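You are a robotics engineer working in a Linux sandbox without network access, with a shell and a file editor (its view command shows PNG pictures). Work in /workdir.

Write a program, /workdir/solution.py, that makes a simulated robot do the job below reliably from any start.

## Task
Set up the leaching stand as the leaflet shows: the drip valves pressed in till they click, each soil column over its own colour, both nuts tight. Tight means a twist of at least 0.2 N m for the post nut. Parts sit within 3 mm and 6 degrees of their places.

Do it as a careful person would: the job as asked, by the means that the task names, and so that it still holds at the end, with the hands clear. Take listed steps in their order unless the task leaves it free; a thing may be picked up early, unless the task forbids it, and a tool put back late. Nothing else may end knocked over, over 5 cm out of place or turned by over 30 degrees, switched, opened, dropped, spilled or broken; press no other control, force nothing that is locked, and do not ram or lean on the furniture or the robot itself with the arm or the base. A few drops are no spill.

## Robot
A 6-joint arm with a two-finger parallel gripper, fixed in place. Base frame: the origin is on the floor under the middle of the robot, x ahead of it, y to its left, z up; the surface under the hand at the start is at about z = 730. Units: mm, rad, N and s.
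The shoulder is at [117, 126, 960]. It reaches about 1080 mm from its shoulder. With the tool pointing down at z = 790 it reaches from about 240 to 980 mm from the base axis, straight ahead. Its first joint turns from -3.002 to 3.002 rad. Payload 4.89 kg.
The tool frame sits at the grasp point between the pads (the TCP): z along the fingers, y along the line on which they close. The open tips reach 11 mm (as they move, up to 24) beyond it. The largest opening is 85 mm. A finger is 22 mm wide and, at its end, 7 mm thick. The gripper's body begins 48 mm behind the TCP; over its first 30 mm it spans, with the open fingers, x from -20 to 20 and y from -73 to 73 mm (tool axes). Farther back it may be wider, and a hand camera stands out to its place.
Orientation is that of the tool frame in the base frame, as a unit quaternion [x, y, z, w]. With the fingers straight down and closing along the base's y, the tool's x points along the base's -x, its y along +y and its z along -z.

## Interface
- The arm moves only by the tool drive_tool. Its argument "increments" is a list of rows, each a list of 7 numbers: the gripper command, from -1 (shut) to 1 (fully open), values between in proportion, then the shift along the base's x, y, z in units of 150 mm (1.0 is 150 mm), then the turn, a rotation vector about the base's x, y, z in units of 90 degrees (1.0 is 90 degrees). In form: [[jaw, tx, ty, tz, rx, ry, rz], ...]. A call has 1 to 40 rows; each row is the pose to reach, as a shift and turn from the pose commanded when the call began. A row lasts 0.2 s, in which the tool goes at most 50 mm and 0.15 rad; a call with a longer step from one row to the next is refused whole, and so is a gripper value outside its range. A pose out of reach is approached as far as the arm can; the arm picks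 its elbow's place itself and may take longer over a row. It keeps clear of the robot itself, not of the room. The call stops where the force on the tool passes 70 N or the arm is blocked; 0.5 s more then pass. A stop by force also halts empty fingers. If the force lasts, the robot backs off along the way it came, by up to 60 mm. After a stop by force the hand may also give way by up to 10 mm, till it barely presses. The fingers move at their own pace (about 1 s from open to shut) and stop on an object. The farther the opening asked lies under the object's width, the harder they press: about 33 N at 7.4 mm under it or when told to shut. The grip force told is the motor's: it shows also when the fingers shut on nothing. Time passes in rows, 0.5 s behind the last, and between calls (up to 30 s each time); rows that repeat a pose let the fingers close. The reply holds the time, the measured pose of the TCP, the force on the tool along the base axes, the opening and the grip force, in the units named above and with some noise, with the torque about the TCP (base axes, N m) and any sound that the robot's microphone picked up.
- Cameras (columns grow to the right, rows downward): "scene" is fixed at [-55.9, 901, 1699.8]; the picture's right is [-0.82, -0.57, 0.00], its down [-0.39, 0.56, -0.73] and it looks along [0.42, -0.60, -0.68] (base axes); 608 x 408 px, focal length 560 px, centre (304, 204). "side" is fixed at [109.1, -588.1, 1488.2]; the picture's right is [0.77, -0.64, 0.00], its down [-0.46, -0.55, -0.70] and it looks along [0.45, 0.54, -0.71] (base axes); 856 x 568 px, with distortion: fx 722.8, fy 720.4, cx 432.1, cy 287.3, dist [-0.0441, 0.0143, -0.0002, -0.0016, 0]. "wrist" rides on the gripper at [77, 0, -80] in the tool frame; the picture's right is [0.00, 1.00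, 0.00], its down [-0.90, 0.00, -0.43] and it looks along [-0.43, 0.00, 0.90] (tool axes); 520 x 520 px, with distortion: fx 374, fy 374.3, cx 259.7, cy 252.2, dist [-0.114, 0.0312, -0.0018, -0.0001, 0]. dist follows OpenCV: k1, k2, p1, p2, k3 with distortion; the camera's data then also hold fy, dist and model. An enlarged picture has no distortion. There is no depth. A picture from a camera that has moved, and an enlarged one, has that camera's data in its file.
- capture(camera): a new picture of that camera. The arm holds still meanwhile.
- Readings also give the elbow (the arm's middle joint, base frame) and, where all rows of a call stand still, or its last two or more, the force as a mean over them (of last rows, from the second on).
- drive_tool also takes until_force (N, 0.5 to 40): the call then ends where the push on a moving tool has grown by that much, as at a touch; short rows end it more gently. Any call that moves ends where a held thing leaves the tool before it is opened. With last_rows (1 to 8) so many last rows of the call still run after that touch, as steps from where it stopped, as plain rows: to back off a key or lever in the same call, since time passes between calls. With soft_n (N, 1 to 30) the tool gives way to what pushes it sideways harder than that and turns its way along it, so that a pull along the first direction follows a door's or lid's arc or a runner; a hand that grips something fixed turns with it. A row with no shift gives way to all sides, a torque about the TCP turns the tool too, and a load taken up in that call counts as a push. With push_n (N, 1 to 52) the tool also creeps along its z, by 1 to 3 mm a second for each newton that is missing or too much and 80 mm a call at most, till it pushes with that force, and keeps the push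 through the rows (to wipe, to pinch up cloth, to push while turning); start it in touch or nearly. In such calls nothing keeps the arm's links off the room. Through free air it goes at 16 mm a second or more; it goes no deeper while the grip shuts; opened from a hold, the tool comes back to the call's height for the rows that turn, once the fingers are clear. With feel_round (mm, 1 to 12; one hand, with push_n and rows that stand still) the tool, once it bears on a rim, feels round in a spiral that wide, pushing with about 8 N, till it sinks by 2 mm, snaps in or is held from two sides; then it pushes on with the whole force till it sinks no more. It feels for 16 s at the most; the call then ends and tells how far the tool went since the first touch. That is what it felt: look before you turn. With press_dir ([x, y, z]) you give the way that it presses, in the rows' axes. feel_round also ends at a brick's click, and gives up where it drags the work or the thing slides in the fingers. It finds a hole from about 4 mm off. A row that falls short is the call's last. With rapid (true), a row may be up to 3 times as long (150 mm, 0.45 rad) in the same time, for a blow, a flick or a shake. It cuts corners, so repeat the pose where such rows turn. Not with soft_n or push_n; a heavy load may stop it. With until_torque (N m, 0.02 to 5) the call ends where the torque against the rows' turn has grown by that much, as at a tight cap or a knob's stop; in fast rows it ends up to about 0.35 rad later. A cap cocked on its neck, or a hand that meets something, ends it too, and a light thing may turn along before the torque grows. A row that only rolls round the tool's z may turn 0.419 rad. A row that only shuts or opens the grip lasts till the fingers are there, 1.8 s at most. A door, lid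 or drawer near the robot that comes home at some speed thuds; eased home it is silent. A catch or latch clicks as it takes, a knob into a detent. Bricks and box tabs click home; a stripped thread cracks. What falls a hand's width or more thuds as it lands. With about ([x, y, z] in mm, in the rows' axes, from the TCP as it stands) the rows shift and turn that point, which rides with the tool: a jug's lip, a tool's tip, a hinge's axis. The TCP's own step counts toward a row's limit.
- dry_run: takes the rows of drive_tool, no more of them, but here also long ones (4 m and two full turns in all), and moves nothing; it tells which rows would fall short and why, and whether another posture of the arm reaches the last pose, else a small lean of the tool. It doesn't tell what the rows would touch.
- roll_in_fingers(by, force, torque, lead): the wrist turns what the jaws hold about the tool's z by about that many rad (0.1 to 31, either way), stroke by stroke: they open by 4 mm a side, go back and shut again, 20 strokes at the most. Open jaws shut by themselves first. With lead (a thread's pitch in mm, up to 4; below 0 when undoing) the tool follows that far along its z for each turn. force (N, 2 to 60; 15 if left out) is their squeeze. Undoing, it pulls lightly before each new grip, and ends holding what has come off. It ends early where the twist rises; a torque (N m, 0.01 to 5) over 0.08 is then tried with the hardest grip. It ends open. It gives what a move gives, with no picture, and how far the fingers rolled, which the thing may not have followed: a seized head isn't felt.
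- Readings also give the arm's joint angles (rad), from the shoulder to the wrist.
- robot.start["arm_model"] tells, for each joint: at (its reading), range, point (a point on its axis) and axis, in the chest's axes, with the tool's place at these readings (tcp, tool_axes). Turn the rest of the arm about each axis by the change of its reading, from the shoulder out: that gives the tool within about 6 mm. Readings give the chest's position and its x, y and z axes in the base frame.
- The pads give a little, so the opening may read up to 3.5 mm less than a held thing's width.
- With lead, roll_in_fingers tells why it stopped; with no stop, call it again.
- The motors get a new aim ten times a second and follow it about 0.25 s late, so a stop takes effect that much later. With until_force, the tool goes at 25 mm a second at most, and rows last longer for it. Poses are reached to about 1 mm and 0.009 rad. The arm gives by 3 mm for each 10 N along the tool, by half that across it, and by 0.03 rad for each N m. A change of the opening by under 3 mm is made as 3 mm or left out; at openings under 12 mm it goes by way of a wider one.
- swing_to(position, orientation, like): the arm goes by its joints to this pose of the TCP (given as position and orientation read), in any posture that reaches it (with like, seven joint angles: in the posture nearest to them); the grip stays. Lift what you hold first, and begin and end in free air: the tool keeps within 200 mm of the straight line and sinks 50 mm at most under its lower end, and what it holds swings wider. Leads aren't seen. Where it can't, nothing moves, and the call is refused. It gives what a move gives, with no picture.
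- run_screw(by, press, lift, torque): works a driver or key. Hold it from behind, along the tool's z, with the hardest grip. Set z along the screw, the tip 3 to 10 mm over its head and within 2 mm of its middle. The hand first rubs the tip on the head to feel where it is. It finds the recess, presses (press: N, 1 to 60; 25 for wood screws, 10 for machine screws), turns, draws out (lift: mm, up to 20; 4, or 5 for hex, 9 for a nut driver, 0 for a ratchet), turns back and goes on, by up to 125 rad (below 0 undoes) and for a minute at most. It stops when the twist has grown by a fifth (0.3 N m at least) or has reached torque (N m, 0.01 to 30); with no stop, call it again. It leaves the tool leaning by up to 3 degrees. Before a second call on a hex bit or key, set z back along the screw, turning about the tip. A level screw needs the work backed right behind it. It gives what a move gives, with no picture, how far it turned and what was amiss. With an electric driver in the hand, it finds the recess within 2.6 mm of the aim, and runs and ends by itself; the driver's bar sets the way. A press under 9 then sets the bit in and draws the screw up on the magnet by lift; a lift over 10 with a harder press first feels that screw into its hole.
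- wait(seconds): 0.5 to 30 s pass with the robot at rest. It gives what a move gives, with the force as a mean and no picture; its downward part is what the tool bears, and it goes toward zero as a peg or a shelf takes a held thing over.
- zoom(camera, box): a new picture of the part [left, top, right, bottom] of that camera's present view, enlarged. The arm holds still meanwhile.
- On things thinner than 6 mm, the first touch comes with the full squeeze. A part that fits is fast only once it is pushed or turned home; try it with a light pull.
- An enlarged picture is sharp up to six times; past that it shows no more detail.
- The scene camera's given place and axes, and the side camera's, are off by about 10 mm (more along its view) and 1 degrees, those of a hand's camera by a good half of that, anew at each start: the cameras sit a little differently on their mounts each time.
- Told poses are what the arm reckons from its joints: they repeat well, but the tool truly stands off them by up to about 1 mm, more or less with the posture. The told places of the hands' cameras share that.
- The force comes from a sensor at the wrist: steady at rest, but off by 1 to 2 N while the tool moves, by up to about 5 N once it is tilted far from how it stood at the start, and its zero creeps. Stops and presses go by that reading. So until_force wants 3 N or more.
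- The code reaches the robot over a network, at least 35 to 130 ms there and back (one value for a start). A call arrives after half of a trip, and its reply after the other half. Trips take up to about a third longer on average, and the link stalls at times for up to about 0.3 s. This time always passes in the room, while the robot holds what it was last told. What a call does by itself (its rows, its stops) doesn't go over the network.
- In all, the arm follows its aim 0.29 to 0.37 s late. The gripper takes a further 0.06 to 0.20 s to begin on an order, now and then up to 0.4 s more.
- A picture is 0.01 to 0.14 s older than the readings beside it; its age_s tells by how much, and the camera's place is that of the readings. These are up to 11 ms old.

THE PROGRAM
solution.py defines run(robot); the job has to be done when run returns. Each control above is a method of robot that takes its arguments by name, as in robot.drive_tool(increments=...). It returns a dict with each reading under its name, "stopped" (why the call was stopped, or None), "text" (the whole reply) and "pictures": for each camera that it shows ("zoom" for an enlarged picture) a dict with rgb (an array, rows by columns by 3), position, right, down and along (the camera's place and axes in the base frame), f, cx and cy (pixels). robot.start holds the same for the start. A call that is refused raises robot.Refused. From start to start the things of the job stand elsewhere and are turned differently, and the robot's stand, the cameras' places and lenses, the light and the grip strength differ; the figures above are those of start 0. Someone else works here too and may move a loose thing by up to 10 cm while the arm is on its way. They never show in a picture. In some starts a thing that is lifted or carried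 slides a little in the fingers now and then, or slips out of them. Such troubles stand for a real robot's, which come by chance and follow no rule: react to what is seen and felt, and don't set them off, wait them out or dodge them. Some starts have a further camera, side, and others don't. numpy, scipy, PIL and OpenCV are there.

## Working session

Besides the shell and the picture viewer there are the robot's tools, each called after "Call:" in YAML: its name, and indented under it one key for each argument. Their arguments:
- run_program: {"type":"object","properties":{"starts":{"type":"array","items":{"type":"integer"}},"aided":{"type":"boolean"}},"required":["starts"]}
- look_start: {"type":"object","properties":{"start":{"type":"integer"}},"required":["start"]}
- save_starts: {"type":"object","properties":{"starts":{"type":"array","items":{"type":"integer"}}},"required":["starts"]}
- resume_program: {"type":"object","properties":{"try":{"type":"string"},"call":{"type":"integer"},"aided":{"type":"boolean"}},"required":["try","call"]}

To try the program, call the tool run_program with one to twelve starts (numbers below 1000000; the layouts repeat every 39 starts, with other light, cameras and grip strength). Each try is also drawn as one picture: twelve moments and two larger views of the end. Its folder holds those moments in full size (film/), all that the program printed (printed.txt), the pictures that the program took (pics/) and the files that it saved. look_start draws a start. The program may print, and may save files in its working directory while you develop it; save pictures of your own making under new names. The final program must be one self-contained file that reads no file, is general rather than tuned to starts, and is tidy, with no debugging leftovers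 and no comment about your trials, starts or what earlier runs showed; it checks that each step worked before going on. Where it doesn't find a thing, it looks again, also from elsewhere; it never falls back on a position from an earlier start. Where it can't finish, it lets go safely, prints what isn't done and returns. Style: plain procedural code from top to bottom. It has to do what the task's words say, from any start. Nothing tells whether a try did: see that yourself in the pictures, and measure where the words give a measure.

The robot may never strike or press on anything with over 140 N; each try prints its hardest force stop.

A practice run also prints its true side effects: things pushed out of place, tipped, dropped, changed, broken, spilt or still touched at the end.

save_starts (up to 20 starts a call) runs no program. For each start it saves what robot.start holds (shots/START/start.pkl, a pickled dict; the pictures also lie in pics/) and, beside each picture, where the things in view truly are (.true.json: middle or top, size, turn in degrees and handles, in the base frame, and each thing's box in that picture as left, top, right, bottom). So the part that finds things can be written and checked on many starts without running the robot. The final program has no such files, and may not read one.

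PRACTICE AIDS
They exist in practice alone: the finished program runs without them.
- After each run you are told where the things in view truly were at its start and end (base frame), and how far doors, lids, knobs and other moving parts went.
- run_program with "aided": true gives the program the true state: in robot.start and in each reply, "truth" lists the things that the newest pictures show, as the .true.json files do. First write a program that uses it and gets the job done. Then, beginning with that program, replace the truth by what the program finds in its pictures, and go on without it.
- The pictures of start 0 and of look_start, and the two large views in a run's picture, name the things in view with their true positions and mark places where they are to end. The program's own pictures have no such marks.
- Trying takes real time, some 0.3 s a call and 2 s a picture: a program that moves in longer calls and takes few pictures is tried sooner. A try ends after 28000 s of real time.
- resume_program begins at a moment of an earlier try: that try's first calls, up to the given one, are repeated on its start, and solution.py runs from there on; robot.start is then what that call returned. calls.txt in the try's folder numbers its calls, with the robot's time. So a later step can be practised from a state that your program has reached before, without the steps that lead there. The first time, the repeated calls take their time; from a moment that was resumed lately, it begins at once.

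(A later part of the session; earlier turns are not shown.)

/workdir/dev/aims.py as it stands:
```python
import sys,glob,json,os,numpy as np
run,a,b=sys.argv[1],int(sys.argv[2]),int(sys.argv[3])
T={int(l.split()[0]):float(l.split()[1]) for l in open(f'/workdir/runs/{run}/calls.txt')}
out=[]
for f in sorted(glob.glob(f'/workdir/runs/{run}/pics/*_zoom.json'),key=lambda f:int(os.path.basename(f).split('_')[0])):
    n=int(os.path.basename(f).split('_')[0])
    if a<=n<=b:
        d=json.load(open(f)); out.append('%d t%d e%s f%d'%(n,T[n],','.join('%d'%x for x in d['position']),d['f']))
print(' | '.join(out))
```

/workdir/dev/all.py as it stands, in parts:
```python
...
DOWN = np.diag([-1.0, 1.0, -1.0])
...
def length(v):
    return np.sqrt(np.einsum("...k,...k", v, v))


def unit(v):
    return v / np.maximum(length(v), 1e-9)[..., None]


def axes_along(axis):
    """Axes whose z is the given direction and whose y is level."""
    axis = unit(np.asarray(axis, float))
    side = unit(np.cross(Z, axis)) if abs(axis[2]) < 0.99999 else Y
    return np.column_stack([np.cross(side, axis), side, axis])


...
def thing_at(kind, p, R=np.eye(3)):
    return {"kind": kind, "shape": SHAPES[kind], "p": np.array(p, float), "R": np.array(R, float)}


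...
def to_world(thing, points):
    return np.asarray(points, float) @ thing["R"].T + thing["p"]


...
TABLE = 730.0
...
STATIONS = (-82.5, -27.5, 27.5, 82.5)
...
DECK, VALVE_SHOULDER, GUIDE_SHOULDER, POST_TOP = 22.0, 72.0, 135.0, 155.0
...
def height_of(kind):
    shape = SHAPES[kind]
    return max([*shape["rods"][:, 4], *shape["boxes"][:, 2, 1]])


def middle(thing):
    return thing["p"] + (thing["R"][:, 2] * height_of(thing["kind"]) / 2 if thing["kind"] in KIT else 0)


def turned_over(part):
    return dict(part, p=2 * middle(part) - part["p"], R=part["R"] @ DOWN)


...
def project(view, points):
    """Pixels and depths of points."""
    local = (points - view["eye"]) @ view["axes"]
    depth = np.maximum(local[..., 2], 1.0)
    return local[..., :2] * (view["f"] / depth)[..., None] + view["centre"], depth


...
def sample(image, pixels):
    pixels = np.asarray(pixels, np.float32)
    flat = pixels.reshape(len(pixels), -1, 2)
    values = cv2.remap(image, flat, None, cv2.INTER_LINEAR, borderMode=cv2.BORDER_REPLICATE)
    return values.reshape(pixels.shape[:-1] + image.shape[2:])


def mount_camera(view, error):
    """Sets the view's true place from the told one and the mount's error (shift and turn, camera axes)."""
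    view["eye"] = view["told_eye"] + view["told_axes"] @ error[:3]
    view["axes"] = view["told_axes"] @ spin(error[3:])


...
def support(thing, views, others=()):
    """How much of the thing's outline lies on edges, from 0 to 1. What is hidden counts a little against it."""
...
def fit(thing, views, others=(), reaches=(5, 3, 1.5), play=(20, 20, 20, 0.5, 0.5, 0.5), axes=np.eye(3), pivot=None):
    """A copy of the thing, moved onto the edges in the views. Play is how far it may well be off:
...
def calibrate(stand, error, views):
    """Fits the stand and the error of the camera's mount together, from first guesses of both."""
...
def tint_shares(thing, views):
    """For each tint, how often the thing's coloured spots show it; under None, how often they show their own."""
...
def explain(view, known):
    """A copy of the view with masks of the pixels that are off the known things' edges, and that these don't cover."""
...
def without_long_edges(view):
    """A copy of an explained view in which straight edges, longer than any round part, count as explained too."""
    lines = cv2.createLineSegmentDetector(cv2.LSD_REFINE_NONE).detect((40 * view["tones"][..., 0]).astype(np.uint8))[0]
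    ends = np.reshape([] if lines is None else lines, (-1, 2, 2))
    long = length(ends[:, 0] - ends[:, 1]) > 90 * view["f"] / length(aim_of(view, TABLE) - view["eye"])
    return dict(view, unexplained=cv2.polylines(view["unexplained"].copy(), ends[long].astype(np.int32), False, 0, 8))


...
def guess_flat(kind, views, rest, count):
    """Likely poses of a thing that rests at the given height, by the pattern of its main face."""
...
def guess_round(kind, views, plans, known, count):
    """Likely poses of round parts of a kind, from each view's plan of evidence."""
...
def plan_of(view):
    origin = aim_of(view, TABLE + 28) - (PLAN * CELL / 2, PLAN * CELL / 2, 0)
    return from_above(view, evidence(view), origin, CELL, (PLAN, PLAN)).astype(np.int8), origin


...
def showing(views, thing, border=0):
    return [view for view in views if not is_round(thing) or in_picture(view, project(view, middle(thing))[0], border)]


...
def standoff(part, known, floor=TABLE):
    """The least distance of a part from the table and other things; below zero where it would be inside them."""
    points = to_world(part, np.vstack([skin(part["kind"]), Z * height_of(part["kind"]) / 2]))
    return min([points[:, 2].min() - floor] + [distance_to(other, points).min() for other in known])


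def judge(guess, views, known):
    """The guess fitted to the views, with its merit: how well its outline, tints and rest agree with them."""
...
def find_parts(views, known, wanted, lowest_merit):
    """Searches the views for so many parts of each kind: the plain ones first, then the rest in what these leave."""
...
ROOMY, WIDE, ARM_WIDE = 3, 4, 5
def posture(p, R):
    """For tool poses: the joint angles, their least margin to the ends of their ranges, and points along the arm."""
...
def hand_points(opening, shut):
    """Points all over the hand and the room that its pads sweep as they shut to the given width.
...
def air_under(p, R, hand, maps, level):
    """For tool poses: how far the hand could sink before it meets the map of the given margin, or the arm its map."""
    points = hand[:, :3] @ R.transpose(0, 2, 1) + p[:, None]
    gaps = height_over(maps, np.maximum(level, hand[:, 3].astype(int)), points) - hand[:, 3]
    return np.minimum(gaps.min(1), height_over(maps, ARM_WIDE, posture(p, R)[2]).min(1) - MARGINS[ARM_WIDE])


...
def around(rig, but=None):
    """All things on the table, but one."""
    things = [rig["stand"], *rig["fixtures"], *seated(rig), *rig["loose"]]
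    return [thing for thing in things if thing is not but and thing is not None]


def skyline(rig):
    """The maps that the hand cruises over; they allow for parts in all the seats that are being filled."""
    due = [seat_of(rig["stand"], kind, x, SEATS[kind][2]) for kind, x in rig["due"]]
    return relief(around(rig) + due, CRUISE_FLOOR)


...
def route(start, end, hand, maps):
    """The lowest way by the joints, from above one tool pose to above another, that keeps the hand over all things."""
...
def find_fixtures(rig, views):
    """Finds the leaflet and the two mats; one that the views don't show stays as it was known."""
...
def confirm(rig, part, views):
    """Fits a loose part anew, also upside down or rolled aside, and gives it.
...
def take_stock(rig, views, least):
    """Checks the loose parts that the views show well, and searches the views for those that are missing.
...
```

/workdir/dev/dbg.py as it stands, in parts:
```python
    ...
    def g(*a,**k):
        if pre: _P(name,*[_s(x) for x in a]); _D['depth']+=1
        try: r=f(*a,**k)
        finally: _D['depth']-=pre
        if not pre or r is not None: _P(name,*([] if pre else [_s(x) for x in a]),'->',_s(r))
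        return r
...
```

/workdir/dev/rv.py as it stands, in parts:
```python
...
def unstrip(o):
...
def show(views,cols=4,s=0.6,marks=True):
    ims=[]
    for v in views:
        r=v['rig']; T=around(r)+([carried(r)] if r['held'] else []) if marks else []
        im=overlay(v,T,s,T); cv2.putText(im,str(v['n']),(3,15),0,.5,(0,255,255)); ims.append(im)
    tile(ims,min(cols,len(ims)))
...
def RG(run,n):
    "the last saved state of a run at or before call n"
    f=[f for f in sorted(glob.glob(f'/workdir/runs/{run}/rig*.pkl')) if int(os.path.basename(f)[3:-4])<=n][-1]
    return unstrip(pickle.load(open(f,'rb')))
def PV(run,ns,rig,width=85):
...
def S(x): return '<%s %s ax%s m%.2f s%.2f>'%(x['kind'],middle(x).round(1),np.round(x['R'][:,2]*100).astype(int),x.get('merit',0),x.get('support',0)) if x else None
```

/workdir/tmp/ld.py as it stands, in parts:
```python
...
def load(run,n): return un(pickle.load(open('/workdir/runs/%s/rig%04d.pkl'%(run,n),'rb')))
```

View /workdir/pics/m.png

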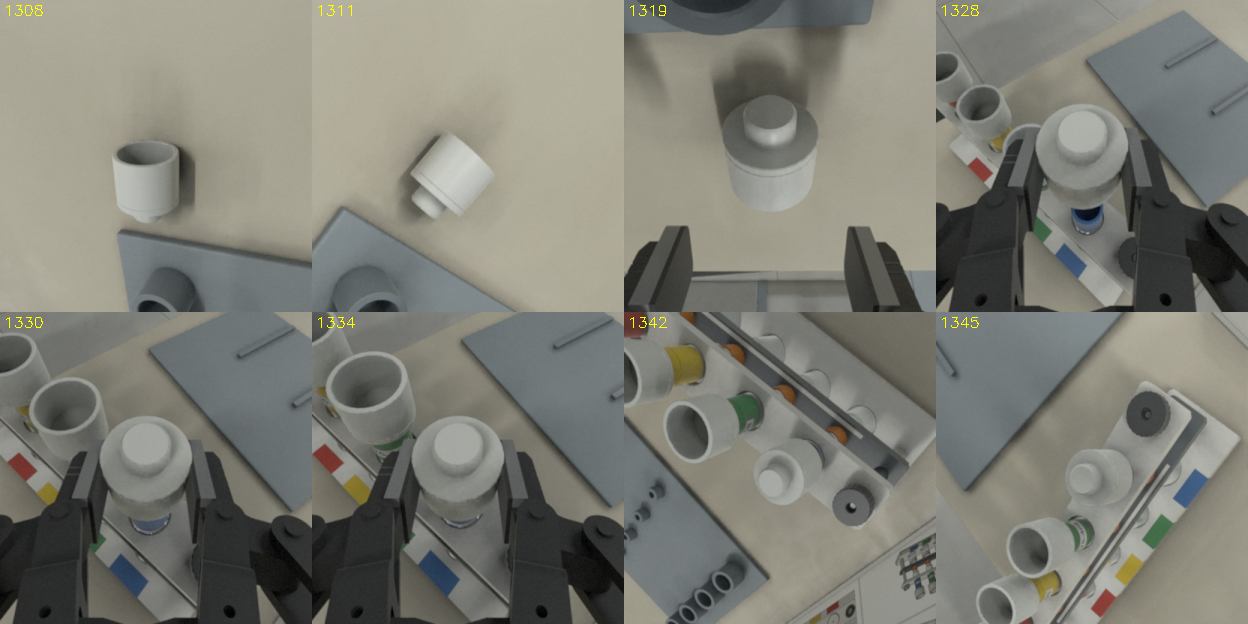

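```bash
cd /workdir/dev; cat >> rv.py <<'E'
def rig_of(run):
    "a state rebuilt from the first pictures of a run without trace"
    f=f'/workdir/dev/cache_{run}.pkl'
    if os.path.exists(f): return unstrip(pickle.load(open(f,'rb')))
    rig={"opening":85,"error":np.zeros(6),"white":np.array([5.1,0,0]),"stand":None,"fixtures":[],"loose":[],"due":[],"filled":[],"held":None,"surveys":1}
    V=PV(run,range(160),rig); a=V[:2]
    rig['stand']=max((judge(g,a,[]) for g in guess_flat("stand",[explain(v,[]) for v in a],TABLE,4)),key=lambda t:tint_shares(t,a)[None])
    for k in range(3,11):
        mount_camera(V[k-1],rig['error']); rig['stand'],rig['error']=calibrate(rig['stand'],rig['error'],V[2:k])
    deck=to_world(rig["stand"],[(x,28,DECK) for x in STATIONS])
    rig["white"]=np.median(np.vstack([sample(v["tones"],project(v,deck)[0]) for v in V[2:10]]),axis=0)
    V=PV(run,range(160),rig)[10:38]; find_fixtures(rig,V); take_stock(rig,V,.2)
    pickle.dump(rig,open(f,'wb')); return rig
E
cat > t140.py <<'E'
from rv import *
rig=rig_of('040_start140')
for x in rig['loose']:
    if x['kind']=='cup': print(S(x))
c=min((x for x in rig['loose'] if x['kind']=='cup'),key=lambda x:length(middle(x)-(727,-356,748)))
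rig['loose']=[c]
V=PV('040_start140',(1308,1311),rig)
print(S(judge(c,V,around(rig,c))),S(judge(turned_over(c),V,around(rig,c))),S(confirm(rig,c,V)))
E
python t140.py
cat > t136.py <<'E'
from rv import *
rig=RG('041_start136',261)
rig['loose']=[x for x in rig['loose'] if x['kind']!='vial']
v=thing_at('vial',np.array([895,372,743.2])-27.5*unit(np.array([.97,.23,0])),axes_along([.97,.23,0]))
V=PV('040_start136',range(332,349),rig)
t=fit(v,V); print(S(t),standoff(t,rig['fixtures']),[round(support(t,[w]),2) for w in V],[round(support(t,[w],rig['fixtures']),2) for w in V])
print(S(judge(t,V[-2:],around(rig))),S(judge(t,V[:4],around(rig))),S(judge(t,[without_long_edges(explain(w,around(rig))) for w in V[:4]],around(rig))))
rig['loose'].append(t); show(V,3,.8)
E
python t136.py
```

```text
<cup [ 497.3 -228.2  757.2] ax[  0   0 100] m0.57 s0.57>
<cup [ 500.7 -301.2  757.5] ax[  0   0 100] m0.55 s0.55>
<cup [ 726.1 -366.8  748. ] ax[  1 100  -1] m0.54 s0.54>
<cup [ 585.2 -115.8  756.9] ax[  0   0 100] m0.51 s0.51>
<cup [ 726.7 -366.2  748.1] ax[  2 100   1] m0.61 s0.61> <cup [ 726.7 -366.3  748.3] ax[   2 -100   -6] m0.26 s0.26> <cup [ 726.7 -366.2  748.1] ax[  2 100   1] m0.61 s0.61>
<vial [895.1 372.5 740.9] ax[98 18 12] m0.00 s0.17> -7.177665144195544 [np.float64(0.11), np.float64(0.17), np.float64(0.13), np.float64(0.16), np.float64(0.18), np.float64(0.24)] [np.float64(0.11), np.float64(0.17), np.float64(0.13), np.float64(0.16), np.float64(0.18), np.float64(0.24)]
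<vial [894.8 372.8 741.1] ax[97 20 11] m0.06 s0.21> <vial [895.  372.3 742.8] ax[97 18 17] m0.05 s0.15> <vial [895.  372.3 742.8] ax[97 18 17] m0.05 s0.15>
```

View /workdir/pics/m.png

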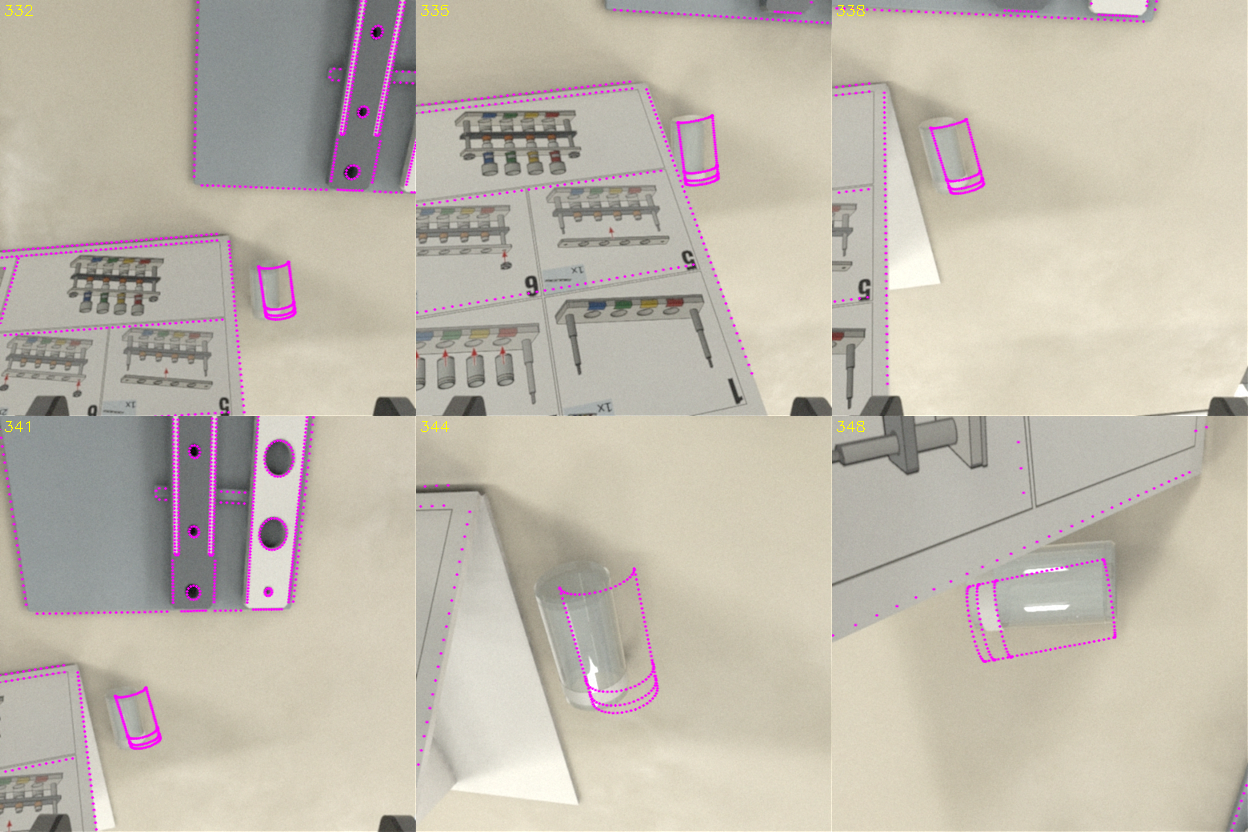

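```bash
cd /workdir/dev; cat > t136.py <<'E'
from rv import *
def diag(rig,V,t,least=.3):
    K=around(rig); E=[without_long_edges(explain(w,K)) for w in V]
    t=fit(t,showing(V,t),K)
    print('views',[w['n'] for w in showing(V,t)],'true',S(t),'standoff %.1f'%standoff(t,K),'judged',S(judge(t,V,K)),'masked',S(judge(t,E,K)))
    print('  per view',np.array([support(t,[w],K) for w in showing(V,t)]),np.array([support(t,[w],K) for w in showing(E,t)]))
    G=guess_round(t['kind'],E,[plan_of(w) for w in E],K,43)
    print('  best score',G[0]['score'],len(G),[(k,int(g['score']),S(g),S(judge(g,E,K))) for k,g in enumerate(G) if length(middle(g)-middle(t))<20])
    print('  found',[S(x) for x in find_parts(V,K,{t['kind']:1},least)])
def at(kind,m,a): return thing_at(kind,np.array(m)-height_of(kind)/2*unit(np.array(a,float)),axes_along(a))
if __name__=='__main__':
    rig=RG('041_start136',261)
    rig['loose']=[x for x in rig['loose'] if x['kind']!='vial']
    diag(rig,PV('040_start136',range(332,342),rig),at('vial',(897,361,744),(.97,.23,0)))
    diag(rig,PV('040_start136',range(370,492),rig),at('vial',(897,361,744),(.97,.23,0)),.2)
    rig=RG('041_start137',161)
    rig['loose']=[x for x in rig['loose'] if x['kind']!='vial' or x['p'][1]>350 or x['p'][0]<500]
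    diag(rig,PV('040_start137',range(202,213),rig),at('vial',(732,307,759),(.79,0,.61)))
    rig=RG('041_start137',300)
    diag(rig,PV('040_start137',range(309,440),rig),at('vial',(732,307,759),(.79,0,.61)),.2)
E
time python t136.py
```

```text
views [332, 335, 338, 341] true <vial [896.8 360.8 739.1] ax[99 11  5] m0.00 s0.36> standoff -7.4 judged <vial [896.5 360.8 739.7] ax[99 11  5] m0.11 s0.36> masked <vial [896.5 360.8 739.7] ax[99 11  5] m0.11 s0.36>
  per view [0.34 0.16 0.46 0.41] [0.34 0.16 0.46 0.41]
  best score 1463.6170212765958 43 [(0, 1463, '<vial [895.4 362.3 745. ] ax[98 21  0] m0.00 s0.00>', '<vial [896.5 360.8 739.7] ax[99 11  5] m0.11 s0.36>'), (1, 1251, '<vial [893.4 362.3 745. ] ax[-98 -21   0] m0.00 s0.00>', '<vial [896.  360.6 738.4] ax[-99 -10   2] m0.09 s0.29>')]
  found []
views [438, 441, 447, 450, 453, 469, 472, 475] true <vial [897.2 362.3 737.8] ax[99 10  1] m0.00 s0.32> standoff -7.6 judged <vial [897.2 362.3 737.8] ax[99 10  1] m0.09 s0.32> masked <vial [897.2 362.3 737.8] ax[99 10  1] m0.09 s0.32>
  per view [0.23 0.05 0.4  0.36 0.19 0.22 0.35 0.43] [0.24 0.05 0.4  0.37 0.19 0.22 0.35 0.43]
  best score 1782.9629629629628 43 [(15, 1339, '<vial [894.2 359.9 745. ] ax[98 21  0] m0.00 s0.00>', '<vial [897.2 362.3 737.9] ax[99 10  2] m0.09 s0.32>'), (20, 1275, '<vial [894.2 361.9 745. ] ax[-98 -21   0] m0.00 s0.00>', '<vial [895.5 360.3 742. ] ax[-99 -11   1] m0.18 s0.24>')]
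  found []
views [202, 205, 209, 212] true <vial [733.3 308.1 757.9] ax[69 -1 72] m0.00 s0.44> standoff -2.4 judged <vial [733.2 308.2 757.8] ax[70 -1 72] m0.40 s0.44> masked <vial [732.6 308.3 755.7] ax[72  0 70] m0.19 s0.31>
  per view [0.36 0.48 0.49 0.41] [0.14 0.3  0.31 0.22]
  best score 1078.8235294117646 43 [(2, 1026, '<vial [720.6 307.2 757.5] ax[   0    0 -100] m0.00 s0.00>', '<vial [716.4 308.2 767.6] ax[   4   -1 -100] m0.16 s0.22>'), (3, 1016, '<vial [720.6 309.2 765.5] ax[   0    0 -100] m0.00 s0.00>', '<vial [717.5 309.1 766.5] ax[   0   -3 -100] m0.17 s0.23>'), (34, 707, '<vial [720.6 321.2 753. ] ax[ 10 -99   0] m0.00 s0.00>', '<vial [720.2 321.6 744.8] ax[ 11 -99  -6] m0.23 s0.24>')]
  found []
views [377, 380, 383, 387, 390, 393, 408] true <vial [732.5 308.3 757.8] ax[72 -1 69] m0.00 s0.43> standoff -2.1 judged <vial [732.5 308.3 757.8] ax[72 -1 69] m0.42 s0.44> masked <vial [732.3 308.4 757.5] ax[72 -1 69] m0.30 s0.33>
  per view [0.36 0.37 0.51 0.49 0.45 0.42 0.29] [0.18 0.24 0.43 0.49 0.25 0.21 0.24]
  best score 1392.3529411764707 43 []
  found ['<vial [314.1 499.1 753.3] ax[96  0 29] m0.26 s0.26>']
real	2m48.564s
user	2m47.767s
sys	0m8.025s
```

```bash
cd /workdir; ls -t dev | head -60 | tr '\n' ' '; ls data | tr '\n' ' '; nproc; free -g | head -2; cat dev/truth.py | head -30; cat dev/ed.py; ls runs | tr '\n' ' ' | cut -c1-3000 | sed 's/_start/:/g'
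```

```text
all.py t136.py cache_040_start140.pkl t140.py rv.py pv.py aims.py solution_040.py solution_dev_039.py t_bar.py t_off.py dbg.py t_reg.py t_nut2.py src_036 t_nut.py solution_034.py t29.py t28.py t27.py t26.py t25.py t24.py x_rel.py t34.py t33.py t32.py th.sh x_thread.py t31.py t30.py res.sh t13.py t22.py t23.py t21.py t7.py t20.py t19.py t18.py t17.py ed.py t16.py t15.py tr.sh mk.sh t14.py t12.py t11.py t6.py t10.py par.sh cal.pkl t9.py t8.py t5.py lib.py t4.py t3.py cache.py fixed0.pkl fixed1.pkl fixed10.pkl fixed11.pkl fixed12.pkl fixed13.pkl fixed14.pkl fixed15.pkl fixed16.pkl fixed17.pkl fixed18.pkl fixed19.pkl fixed2.pkl fixed20.pkl fixed21.pkl fixed22.pkl fixed23.pkl fixed24.pkl fixed25.pkl fixed3.pkl fixed4.pkl fixed5.pkl fixed6.pkl fixed7.pkl fixed8.pkl fixed9.pkl known0.pkl known1.pkl known10.pkl known11.pkl known12.pkl known13.pkl known14.pkl known15.pkl known16.pkl known17.pkl known18.pkl known19.pkl known2.pkl known20.pkl known21.pkl known22.pkl known23.pkl known24.pkl known25.pkl known3.pkl known4.pkl known5.pkl known6.pkl known7.pkl known8.pkl known9.pkl v0.pkl v1.pkl v10.pkl v11.pkl v12.pkl v13.pkl v14.pkl v15.pkl v16.pkl v17.pkl v18.pkl v19.pkl v2.pkl v20.pkl v21.pkl v22.pkl v23.pkl v24.pkl v25.pkl v3.pkl v4.pkl v5.pkl v6.pkl v7.pkl v8.pkl v9.pkl 2
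               total        used        free      shared  buff/cache   available
Mem:               3           0           3           0           0           3
import json, glob
def truth(i):
    seen={}
    for f in glob.glob(f'/workdir/shots/{i%39}/pics/*.true.json'):
        for t in json.load(open(f))['things']:
            seen[(t['name'],tuple(t['centre']))]=t
    return [t for k,t in sorted(seen.items())]
def sub(f,a,b,n=1):
    s=open(f).read(); assert s.count(a)>=1,(f,a); open(f,'w').write(s.replace(a,b) if n==0 else s.replace(a,b,n))
def cut(f,a,b,new):
    s=open(f).read(); i=s.index(a); j=s.index(b,i) if b else len(s); open(f,'w').write(s[:i]+new+s[j:])
003:0 004:0 005:0 006:0 007:0 007:11 007:22 007:25 007:6 007:8 008:1 008:10 008:12 008:13 008:2 008:3 008:4 008:5 008:7 008:9 009:14 009:15 009:16 009:17 009:18 009:19 009:20 009:21 009:23 009:24 010:0 011:0 012:0 013:0 014:0 015:0 016:0 017:0 017:1 017:16 017:8 018:0 018:1 018:102 018:14 018:16 018:17 018:20 018:21 018:22 018:48 018:6 018:90 019:0 019:1 019:14 019:16 019:17 019:20 019:21 019:22 019:6 019:9 020:20 021:14 021:16 021:17 021:21 021:22 021:5 021:6 021:9 022:17 023:17 024:17 025:17 026:17 027:17 028:17 029:22 030:41 030:42 030:45 030:46 030:47 030:49 030:51 030:62 030:63 031:42 032:43 032:50 032:52 032:54 032:56 032:57 032:58 032:59 032:64 033:39 033:40 033:44 033:48 033:53 033:55 033:81 033:82 033:85 034:26 034:27 034:28 034:29 034:30 034:31 034:32 034:33 034:34 034:35 035:29 036:107 036:29 036:34 036:60 036:61 036:68 036:73 036:74 036:99 037:34 038:107 038:29 038:34 038:65 038:66 038:67 038:68 038:69 038:70 038:72 039:80 039:84 039:86 039:88 039:89 039:90 039:91 039:93 039:95 039:96 040:120 040:136 040:137 040:140 040:141 040:142 040:146 040:36 040:37 040:38 041:136 041:137 
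```

```bash
cd /workdir/dev; cat t_reg.py; cat par.sh; cp -r ../src src_040; cd ..; for r in runs/039_* runs/038_*; do echo "$r $(grep -c ' fit_one' $r/trace.txt) lost:$(grep -c 'LOST' $r/trace.txt) near:$(grep -c 'search_near' $r/trace.txt) surv:$(grep -c ' survey' $r/trace.txt) room:$(grep -c ' make_room' $r/trace.txt) push:$(grep -c ' push ' $r/trace.txt) pickF:$(grep -c 'pick -> False' $r/trace.txt) insF:$(grep -c 'insert -> False' $r/trace.txt) travF:$(grep -c 'TRAVEL F' $r/trace.txt) left:$(grep -ci 'left the\|leaves\|slip' $r/trace.txt)"; done
```

```text
import os
os.environ['OMP_NUM_THREADS']='1'; os.environ['OPENBLAS_NUM_THREADS']='1'
from rv import *
import lib,re
from multiprocessing import Pool
cv2.setNumThreads(1)
def one(run):
    out=[];cnt=[0,0,0];ns=sorted(int(os.path.basename(f)[1:-4]) for f in glob.glob(f'/workdir/runs/{run}/v*.pkl'))
    for l in open(f'/workdir/runs/{run}/trace.txt'):
        m=re.match(r'\s*(\d+)\s+\d+\s+(confirm (LOST )?<([a-z ]+) \[([^\]]*)\] ax\[([^\]]*)\] m([\d.]+)|seat ([a-z ]+) (-?[\d.]+) (.*))',l)
        if not m: continue
        n=int(m[1]); two=[k for k in ns if k<=n][-2:]
        if m[4] and (m[3] or float(m[7])>=0.5): cnt[0]+=1; continue
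        V=RV(run,two[0],two[1]); rig=V[1]['rig']
        if m[4]:
            c=np.array(m[5].split(),float); ax=np.array(m[6].split(),float)/100; cnt[1]+=1
            P=[p for p in rig['loose'] if p['kind']==m[4]]
            if not P: continue
            r=confirm(rig,min(P,key=lambda p:length(middle(p)-c)),V)
            if not r or length(middle(r)-c)>1.5 or length(r['R'][:,2]-ax)>.1: out.append(f"{run} {' '.join(l.split())} => {(middle(r),r['R'][:,2],round(r['merit'],2)) if r else None}")
        else:
            cnt[2]+=1; lib.close_views=lambda *a:V
            r=look_at_seat(rig,m[8],float(m[9])); old=re.search(r'tilt ([\d.]+)',m[10])
            if bool(r)!=bool(old) or r and abs(tilt_of(r['R'])/DEG-float(old[1]))>1: out.append(f"{run} {' '.join(l.split())} => {(r['p']-seat_of(rig['stand'],m[8],float(m[9]))['p'],tilt_of(r['R'])/DEG,round(r['support'],2)) if r else None}")
            # the empty neighbours in the same views
            for x in empty_places(rig,m[8]):
                if abs(abs(x-float(m[9]))-55)<1:
                    r=look_at_seat(rig,m[8],x)
                    if r: out.append(f"{run} {n} NEIGHBOUR {m[8]} {x} {tilt_of(r['R'])/DEG:.0f} {r['support']:.2f}")
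    return out+[f'{run} {cnt}']
runs=[os.path.basename(d) for d in sorted(glob.glob('/workdir/runs/03[236]_*')) if glob.glob(d+'/v*.pkl')]
with Pool(4) as p:
    for o in p.imap(one,runs): print('\n'.join(o),flush=True)
export OMP_NUM_THREADS=1 OPENBLAS_NUM_THREADS=1; (python $1 $(seq 0 12) > /tmp/a.txt 2>&1 &  python $1 $(seq 13 25) > /tmp/b.txt 2>&1; wait); cat /tmp/a.txt /tmp/b.txt | sed 's/\([ \/]\)0\./\1./g'
runs/039_start80 22 lost:0 near:0 surv:1 room:2 push:0 pickF:0 insF:0 travF:0 left:0
runs/039_start84 27 lost:1 near:2 surv:1 room:7 push:1 pickF:0 insF:0 travF:1 left:1
runs/039_start86 25 lost:0 near:0 surv:1 room:5 push:0 pickF:0 insF:0 travF:0 left:0
runs/039_start88 23 lost:0 near:0 surv:1 room:3 push:0 pickF:0 insF:0 travF:0 left:0
runs/039_start89 25 lost:0 near:0 surv:1 room:4 push:0 pickF:0 insF:4 travF:0 left:1
runs/039_start90 24 lost:1 near:1 surv:1 room:3 push:0 pickF:1 insF:0 travF:0 left:0
runs/039_start91 25 lost:1 near:4 surv:1 room:3 push:2 pickF:0 insF:0 travF:1 left:1
runs/039_start93 24 lost:0 near:1 surv:1 room:3 push:0 pickF:0 insF:0 travF:2 left:1
runs/039_start95 24 lost:0 near:0 surv:1 room:3 push:0 pickF:0 insF:4 travF:0 left:0
runs/039_start96 23 lost:0 near:0 surv:1 room:3 push:0 pickF:0 insF:0 travF:0 left:0
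runs/038_start107 26 lost:1 near:1 surv:1 room:5 push:0 pickF:1 insF:0 travF:0 left:0
runs/038_start29 28 lost:1 near:2 surv:1 room:6 push:0 pickF:1 insF:1 travF:1 left:1
runs/038_start34 25 lost:1 near:2 surv:1 room:3 push:0 pickF:1 insF:0 travF:1 left:1
runs/038_start65 25 lost:0 near:0 surv:1 room:5 push:0 pickF:0 insF:0 travF:0 left:0
runs/038_start66 24 lost:0 near:0 surv:1 room:4 push:0 pickF:0 insF:0 travF:0 left:0
runs/038_start67 25 lost:1 near:1 surv:1 room:5 push:1 pickF:0 insF:0 travF:0 left:0
runs/038_start68 25 lost:0 near:0 surv:1 room:5 push:0 pickF:0 insF:0 travF:0 left:0
runs/038_start69 24 lost:0 near:2 surv:1 room:2 push:0 pickF:0 insF:0 travF:1 left:2
runs/038_start70 21 lost:0 near:0 surv:1 room:1 push:0 pickF:0 insF:0 travF:0 left:0
runs/038_start72 22 lost:0 near:0 surv:1 room:2 push:0 pickF:0 insF:0 travF:0 left:0
```

```bash
cd /workdir; python dev/aims.py 040_start136 470 1120 | tr '|' '\n' | awk '$4!="f524" && $4!="f527" && $4!="f521" || $1>1040 {printf "%s %s %s| ", $1,$3,$4}'; echo; tail -60 runs/040_start136/calls.txt | awk '{printf "%s%s ", $1,($4=="zoom"?"Z":"")}'; echo; cat runs/03[689]_*/trace.txt | grep -E " confirm <" | sed -E 's/.*confirm <([a-z ]+) \[.* m([0-9.]+) s([0-9.]+).*/\1 \2/' | python -c "
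import sys,collections,numpy as np
D=collections.defaultdict(list)
for l in sys.stdin: *k,m=l.split(); D[' '.join(k)].append(float(m))
for k in D: print(k,len(D[k]),sorted(D[k])[:10],np.median(D[k]))"
```

```text
494 e600,227,977 f661| 497 e445,71,977 f666| 586 e600,-36,976 f666| 589 e668,163,988 f661| 717 e761,390,927 f687| 721 e899,439,959 f687| 747 e763,411,923 f687| 750 e897,440,959 f687| 766 e601,227,977 f661| 769 e445,72,977 f661| 857 e600,-37,976 f661| 860 e669,162,988 f661| 987 e600,227,977 f666| 990 e445,72,976 f661| 1041 e418,-81,1133 f524| 1044 e538,-82,1133 f524| 1047 e658,-82,1132 f524| 1050 e778,-82,1132 f524| 1053 e778,-226,1132 f524| 1056 e660,-227,1133 f527| 1059 e538,-227,1132 f524| 1063 e419,-227,1132 f524| 1066 e418,-370,1132 f524| 1069 e538,-372,1132 f524| 1072 e659,-372,1132 f524| 1075 e778,-280,1122 f527| 1078 e785,330,926 f687| 1082 e828,457,931 f687| 1092 e810,386,910 f338| 1093 e810,386,910 f338| 1094 e810,386,910 f338| 1095 e810,386,910 f338| 1096 e810,386,910 f338| 1097 e810,386,910 f338| 1101 e808,385,931 f338| 1102 e808,385,931 f338| 1103 e808,385,931 f338| 1104 e808,385,931 f338| 1105 e808,385,931 f389| 1106 e808,385,931 f389| 1107 e808,385,931 f338| 1109 e808,385,931 f338| 1110 e808,385,931 f338| 1111 e808,385,931 f338| 1112 e808,385,931 f400| 1113 e808,385,931 f400| 1117 e807,385,938 f338| 1118 e807,385,938 f338| 1119 e807,385,938 f338| 1120 e807,385,938 f338| 
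1061 1062 1063Z 1064Z 1065Z 1066Z 1067Z 1068Z 1069 1070 1071 1072Z 1073Z 1074Z 1075Z 1076Z 1077Z 1078Z 1079Z 1080Z 1081Z 1082Z 1083Z 1084Z 1085Z 1086Z 1087Z 1088Z 1089Z 1090Z 1091Z 1092Z 1093Z 1094Z 1095Z 1096Z 1097Z 1098Z 1099Z 1100Z 1101Z 1102Z 1103Z 1104Z 1105Z 1106Z 1107Z 1108Z 1109Z 1110Z 1111Z 1112Z 1113Z 1114Z 1115Z 1116Z 1117Z 1118Z 1119Z 1120 
vial 135 [0.45, 0.46, 0.47, 0.47, 0.48, 0.48, 0.48, 0.48, 0.49, 0.49] 0.56
valve bar 30 [0.71, 0.73, 0.74, 0.74, 0.74, 0.75, 0.77, 0.77, 0.8, 0.82] 0.84
valve 199 [0.55, 0.57, 0.57, 0.58, 0.58, 0.6, 0.6, 0.6, 0.61, 0.61] 0.68
column 117 [0.48, 0.51, 0.52, 0.53, 0.53, 0.54, 0.54, 0.54, 0.54, 0.54] 0.61
guide bar 32 [0.57, 0.73, 0.77, 0.77, 0.78, 0.79, 0.82, 0.82, 0.83, 0.83] 0.85
nut 70 [0.26, 0.29, 0.3, 0.3, 0.33, 0.33, 0.35, 0.36, 0.38, 0.49] 0.64
cup 111 [0.56, 0.56, 0.57, 0.58, 0.58, 0.59, 0.59, 0.59, 0.59, 0.59] 0.66
```

```bash
cd /workdir/dev; cat > t136b.py <<'E'
from rv import *
rig=RG('041_start136',261)
rig['loose']=[x for x in rig['loose'] if x['kind']!='vial']
V=PV('040_start136',(717,721,747,1078,1082,1092,1101,1120),rig)
for v in V[3:]:
    f=v['veils'][0]; p,R=f['p'],f['R']; J,m,_=posture(p,R); print(v['n'],p,R[:,2],J,m)
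    hand,maps=hand_points(85,10),skyline(rig)
    print('   air',[air_under(p[None],R[None],hand,maps,l) for l in (WIDE,ROOMY)],[posture(p+h*Z,R)[1].round(2) for h in (20,50,100)], route((p,R),(np.array([500,p[1]/2,1080]),DOWN),hand,maps) is not None)
show(V,4,.6)
E
python t136b.py; sed -n '1030,1063p' ../runs/040_start136/calls.txt | awk '{printf "%s:%s%s ", $1,$2,($4=="zoom"?"Z":"")}'
```

```text
1078 [871.43 384.93 881.52] [ 0.47 -0.   -0.88] [[ 0.34  0.93  1.07  2.47  1.73 -0.49]] [0.77]
   air [array([8.75]), array([14.54])] [array([0.76]), array([0.73]), array([0.68])] True
1082 [856.25 363.83 878.41] [ 0.4  -0.23 -0.88] [[0.38 0.95 1.01 2.27 1.94 1.89]] [0.71]
   air [array([8.91]), array([8.91])] [array([0.69]), array([0.66]), array([0.59])] True
1092 [885.62 406.12 831.14] [ 0.  0. -1.] [[0.31 1.41 0.04 1.46 1.57 0.06]] [-0.26]
   air [array([-32.54]), array([-18.6])] [array([-0.3]), array([-0.3]), array([-0.3])] False
1101 [884.11 405.68 851.94] [ 0.01  0.01 -1.  ] [[0.31 1.41 0.   1.42 1.57 0.06]] [-0.3]
   air [array([-8.28]), array([2.1])] [array([-0.3]), array([-0.3]), array([-0.3])] False
1120 [883.02 405.24 859.66] [ 0.01  0.01 -1.  ] [[0.31 1.38 0.04 1.43 1.57 0.06]] [-0.26]
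   air [array([1.17]), array([9.79])] [array([-0.3]), array([-0.3]), array([-0.3])] False
1030:1692.3Z 1031:1693.2Z 1032:1694.0Z 1033:1694.9Z 1034:1714.8Z 1035:1715.5Z 1036:1747.4 1037:1748.9 1038:1750.1 1039:1751.1Z 1040:1751.8Z 1041:1752.5Z 1042:1753.4Z 1043:1755.6Z 1044:1756.5Z 1045:1762.0Z 1046:1762.8Z 1047:1763.6Z 1048:1764.3Z 1049:1786.0Z 1050:1786.8Z 1051:1793.5 1052:1794.9 1053:1797.0 1054:1797.8Z 1055:1798.7Z 1056:1799.5Z 1057:1800.3Z 1058:1808.0Z 1059:1809.0Z 1060:1814.0 1061:1815.5 1062:1816.4 1063:1817.3Z 
```

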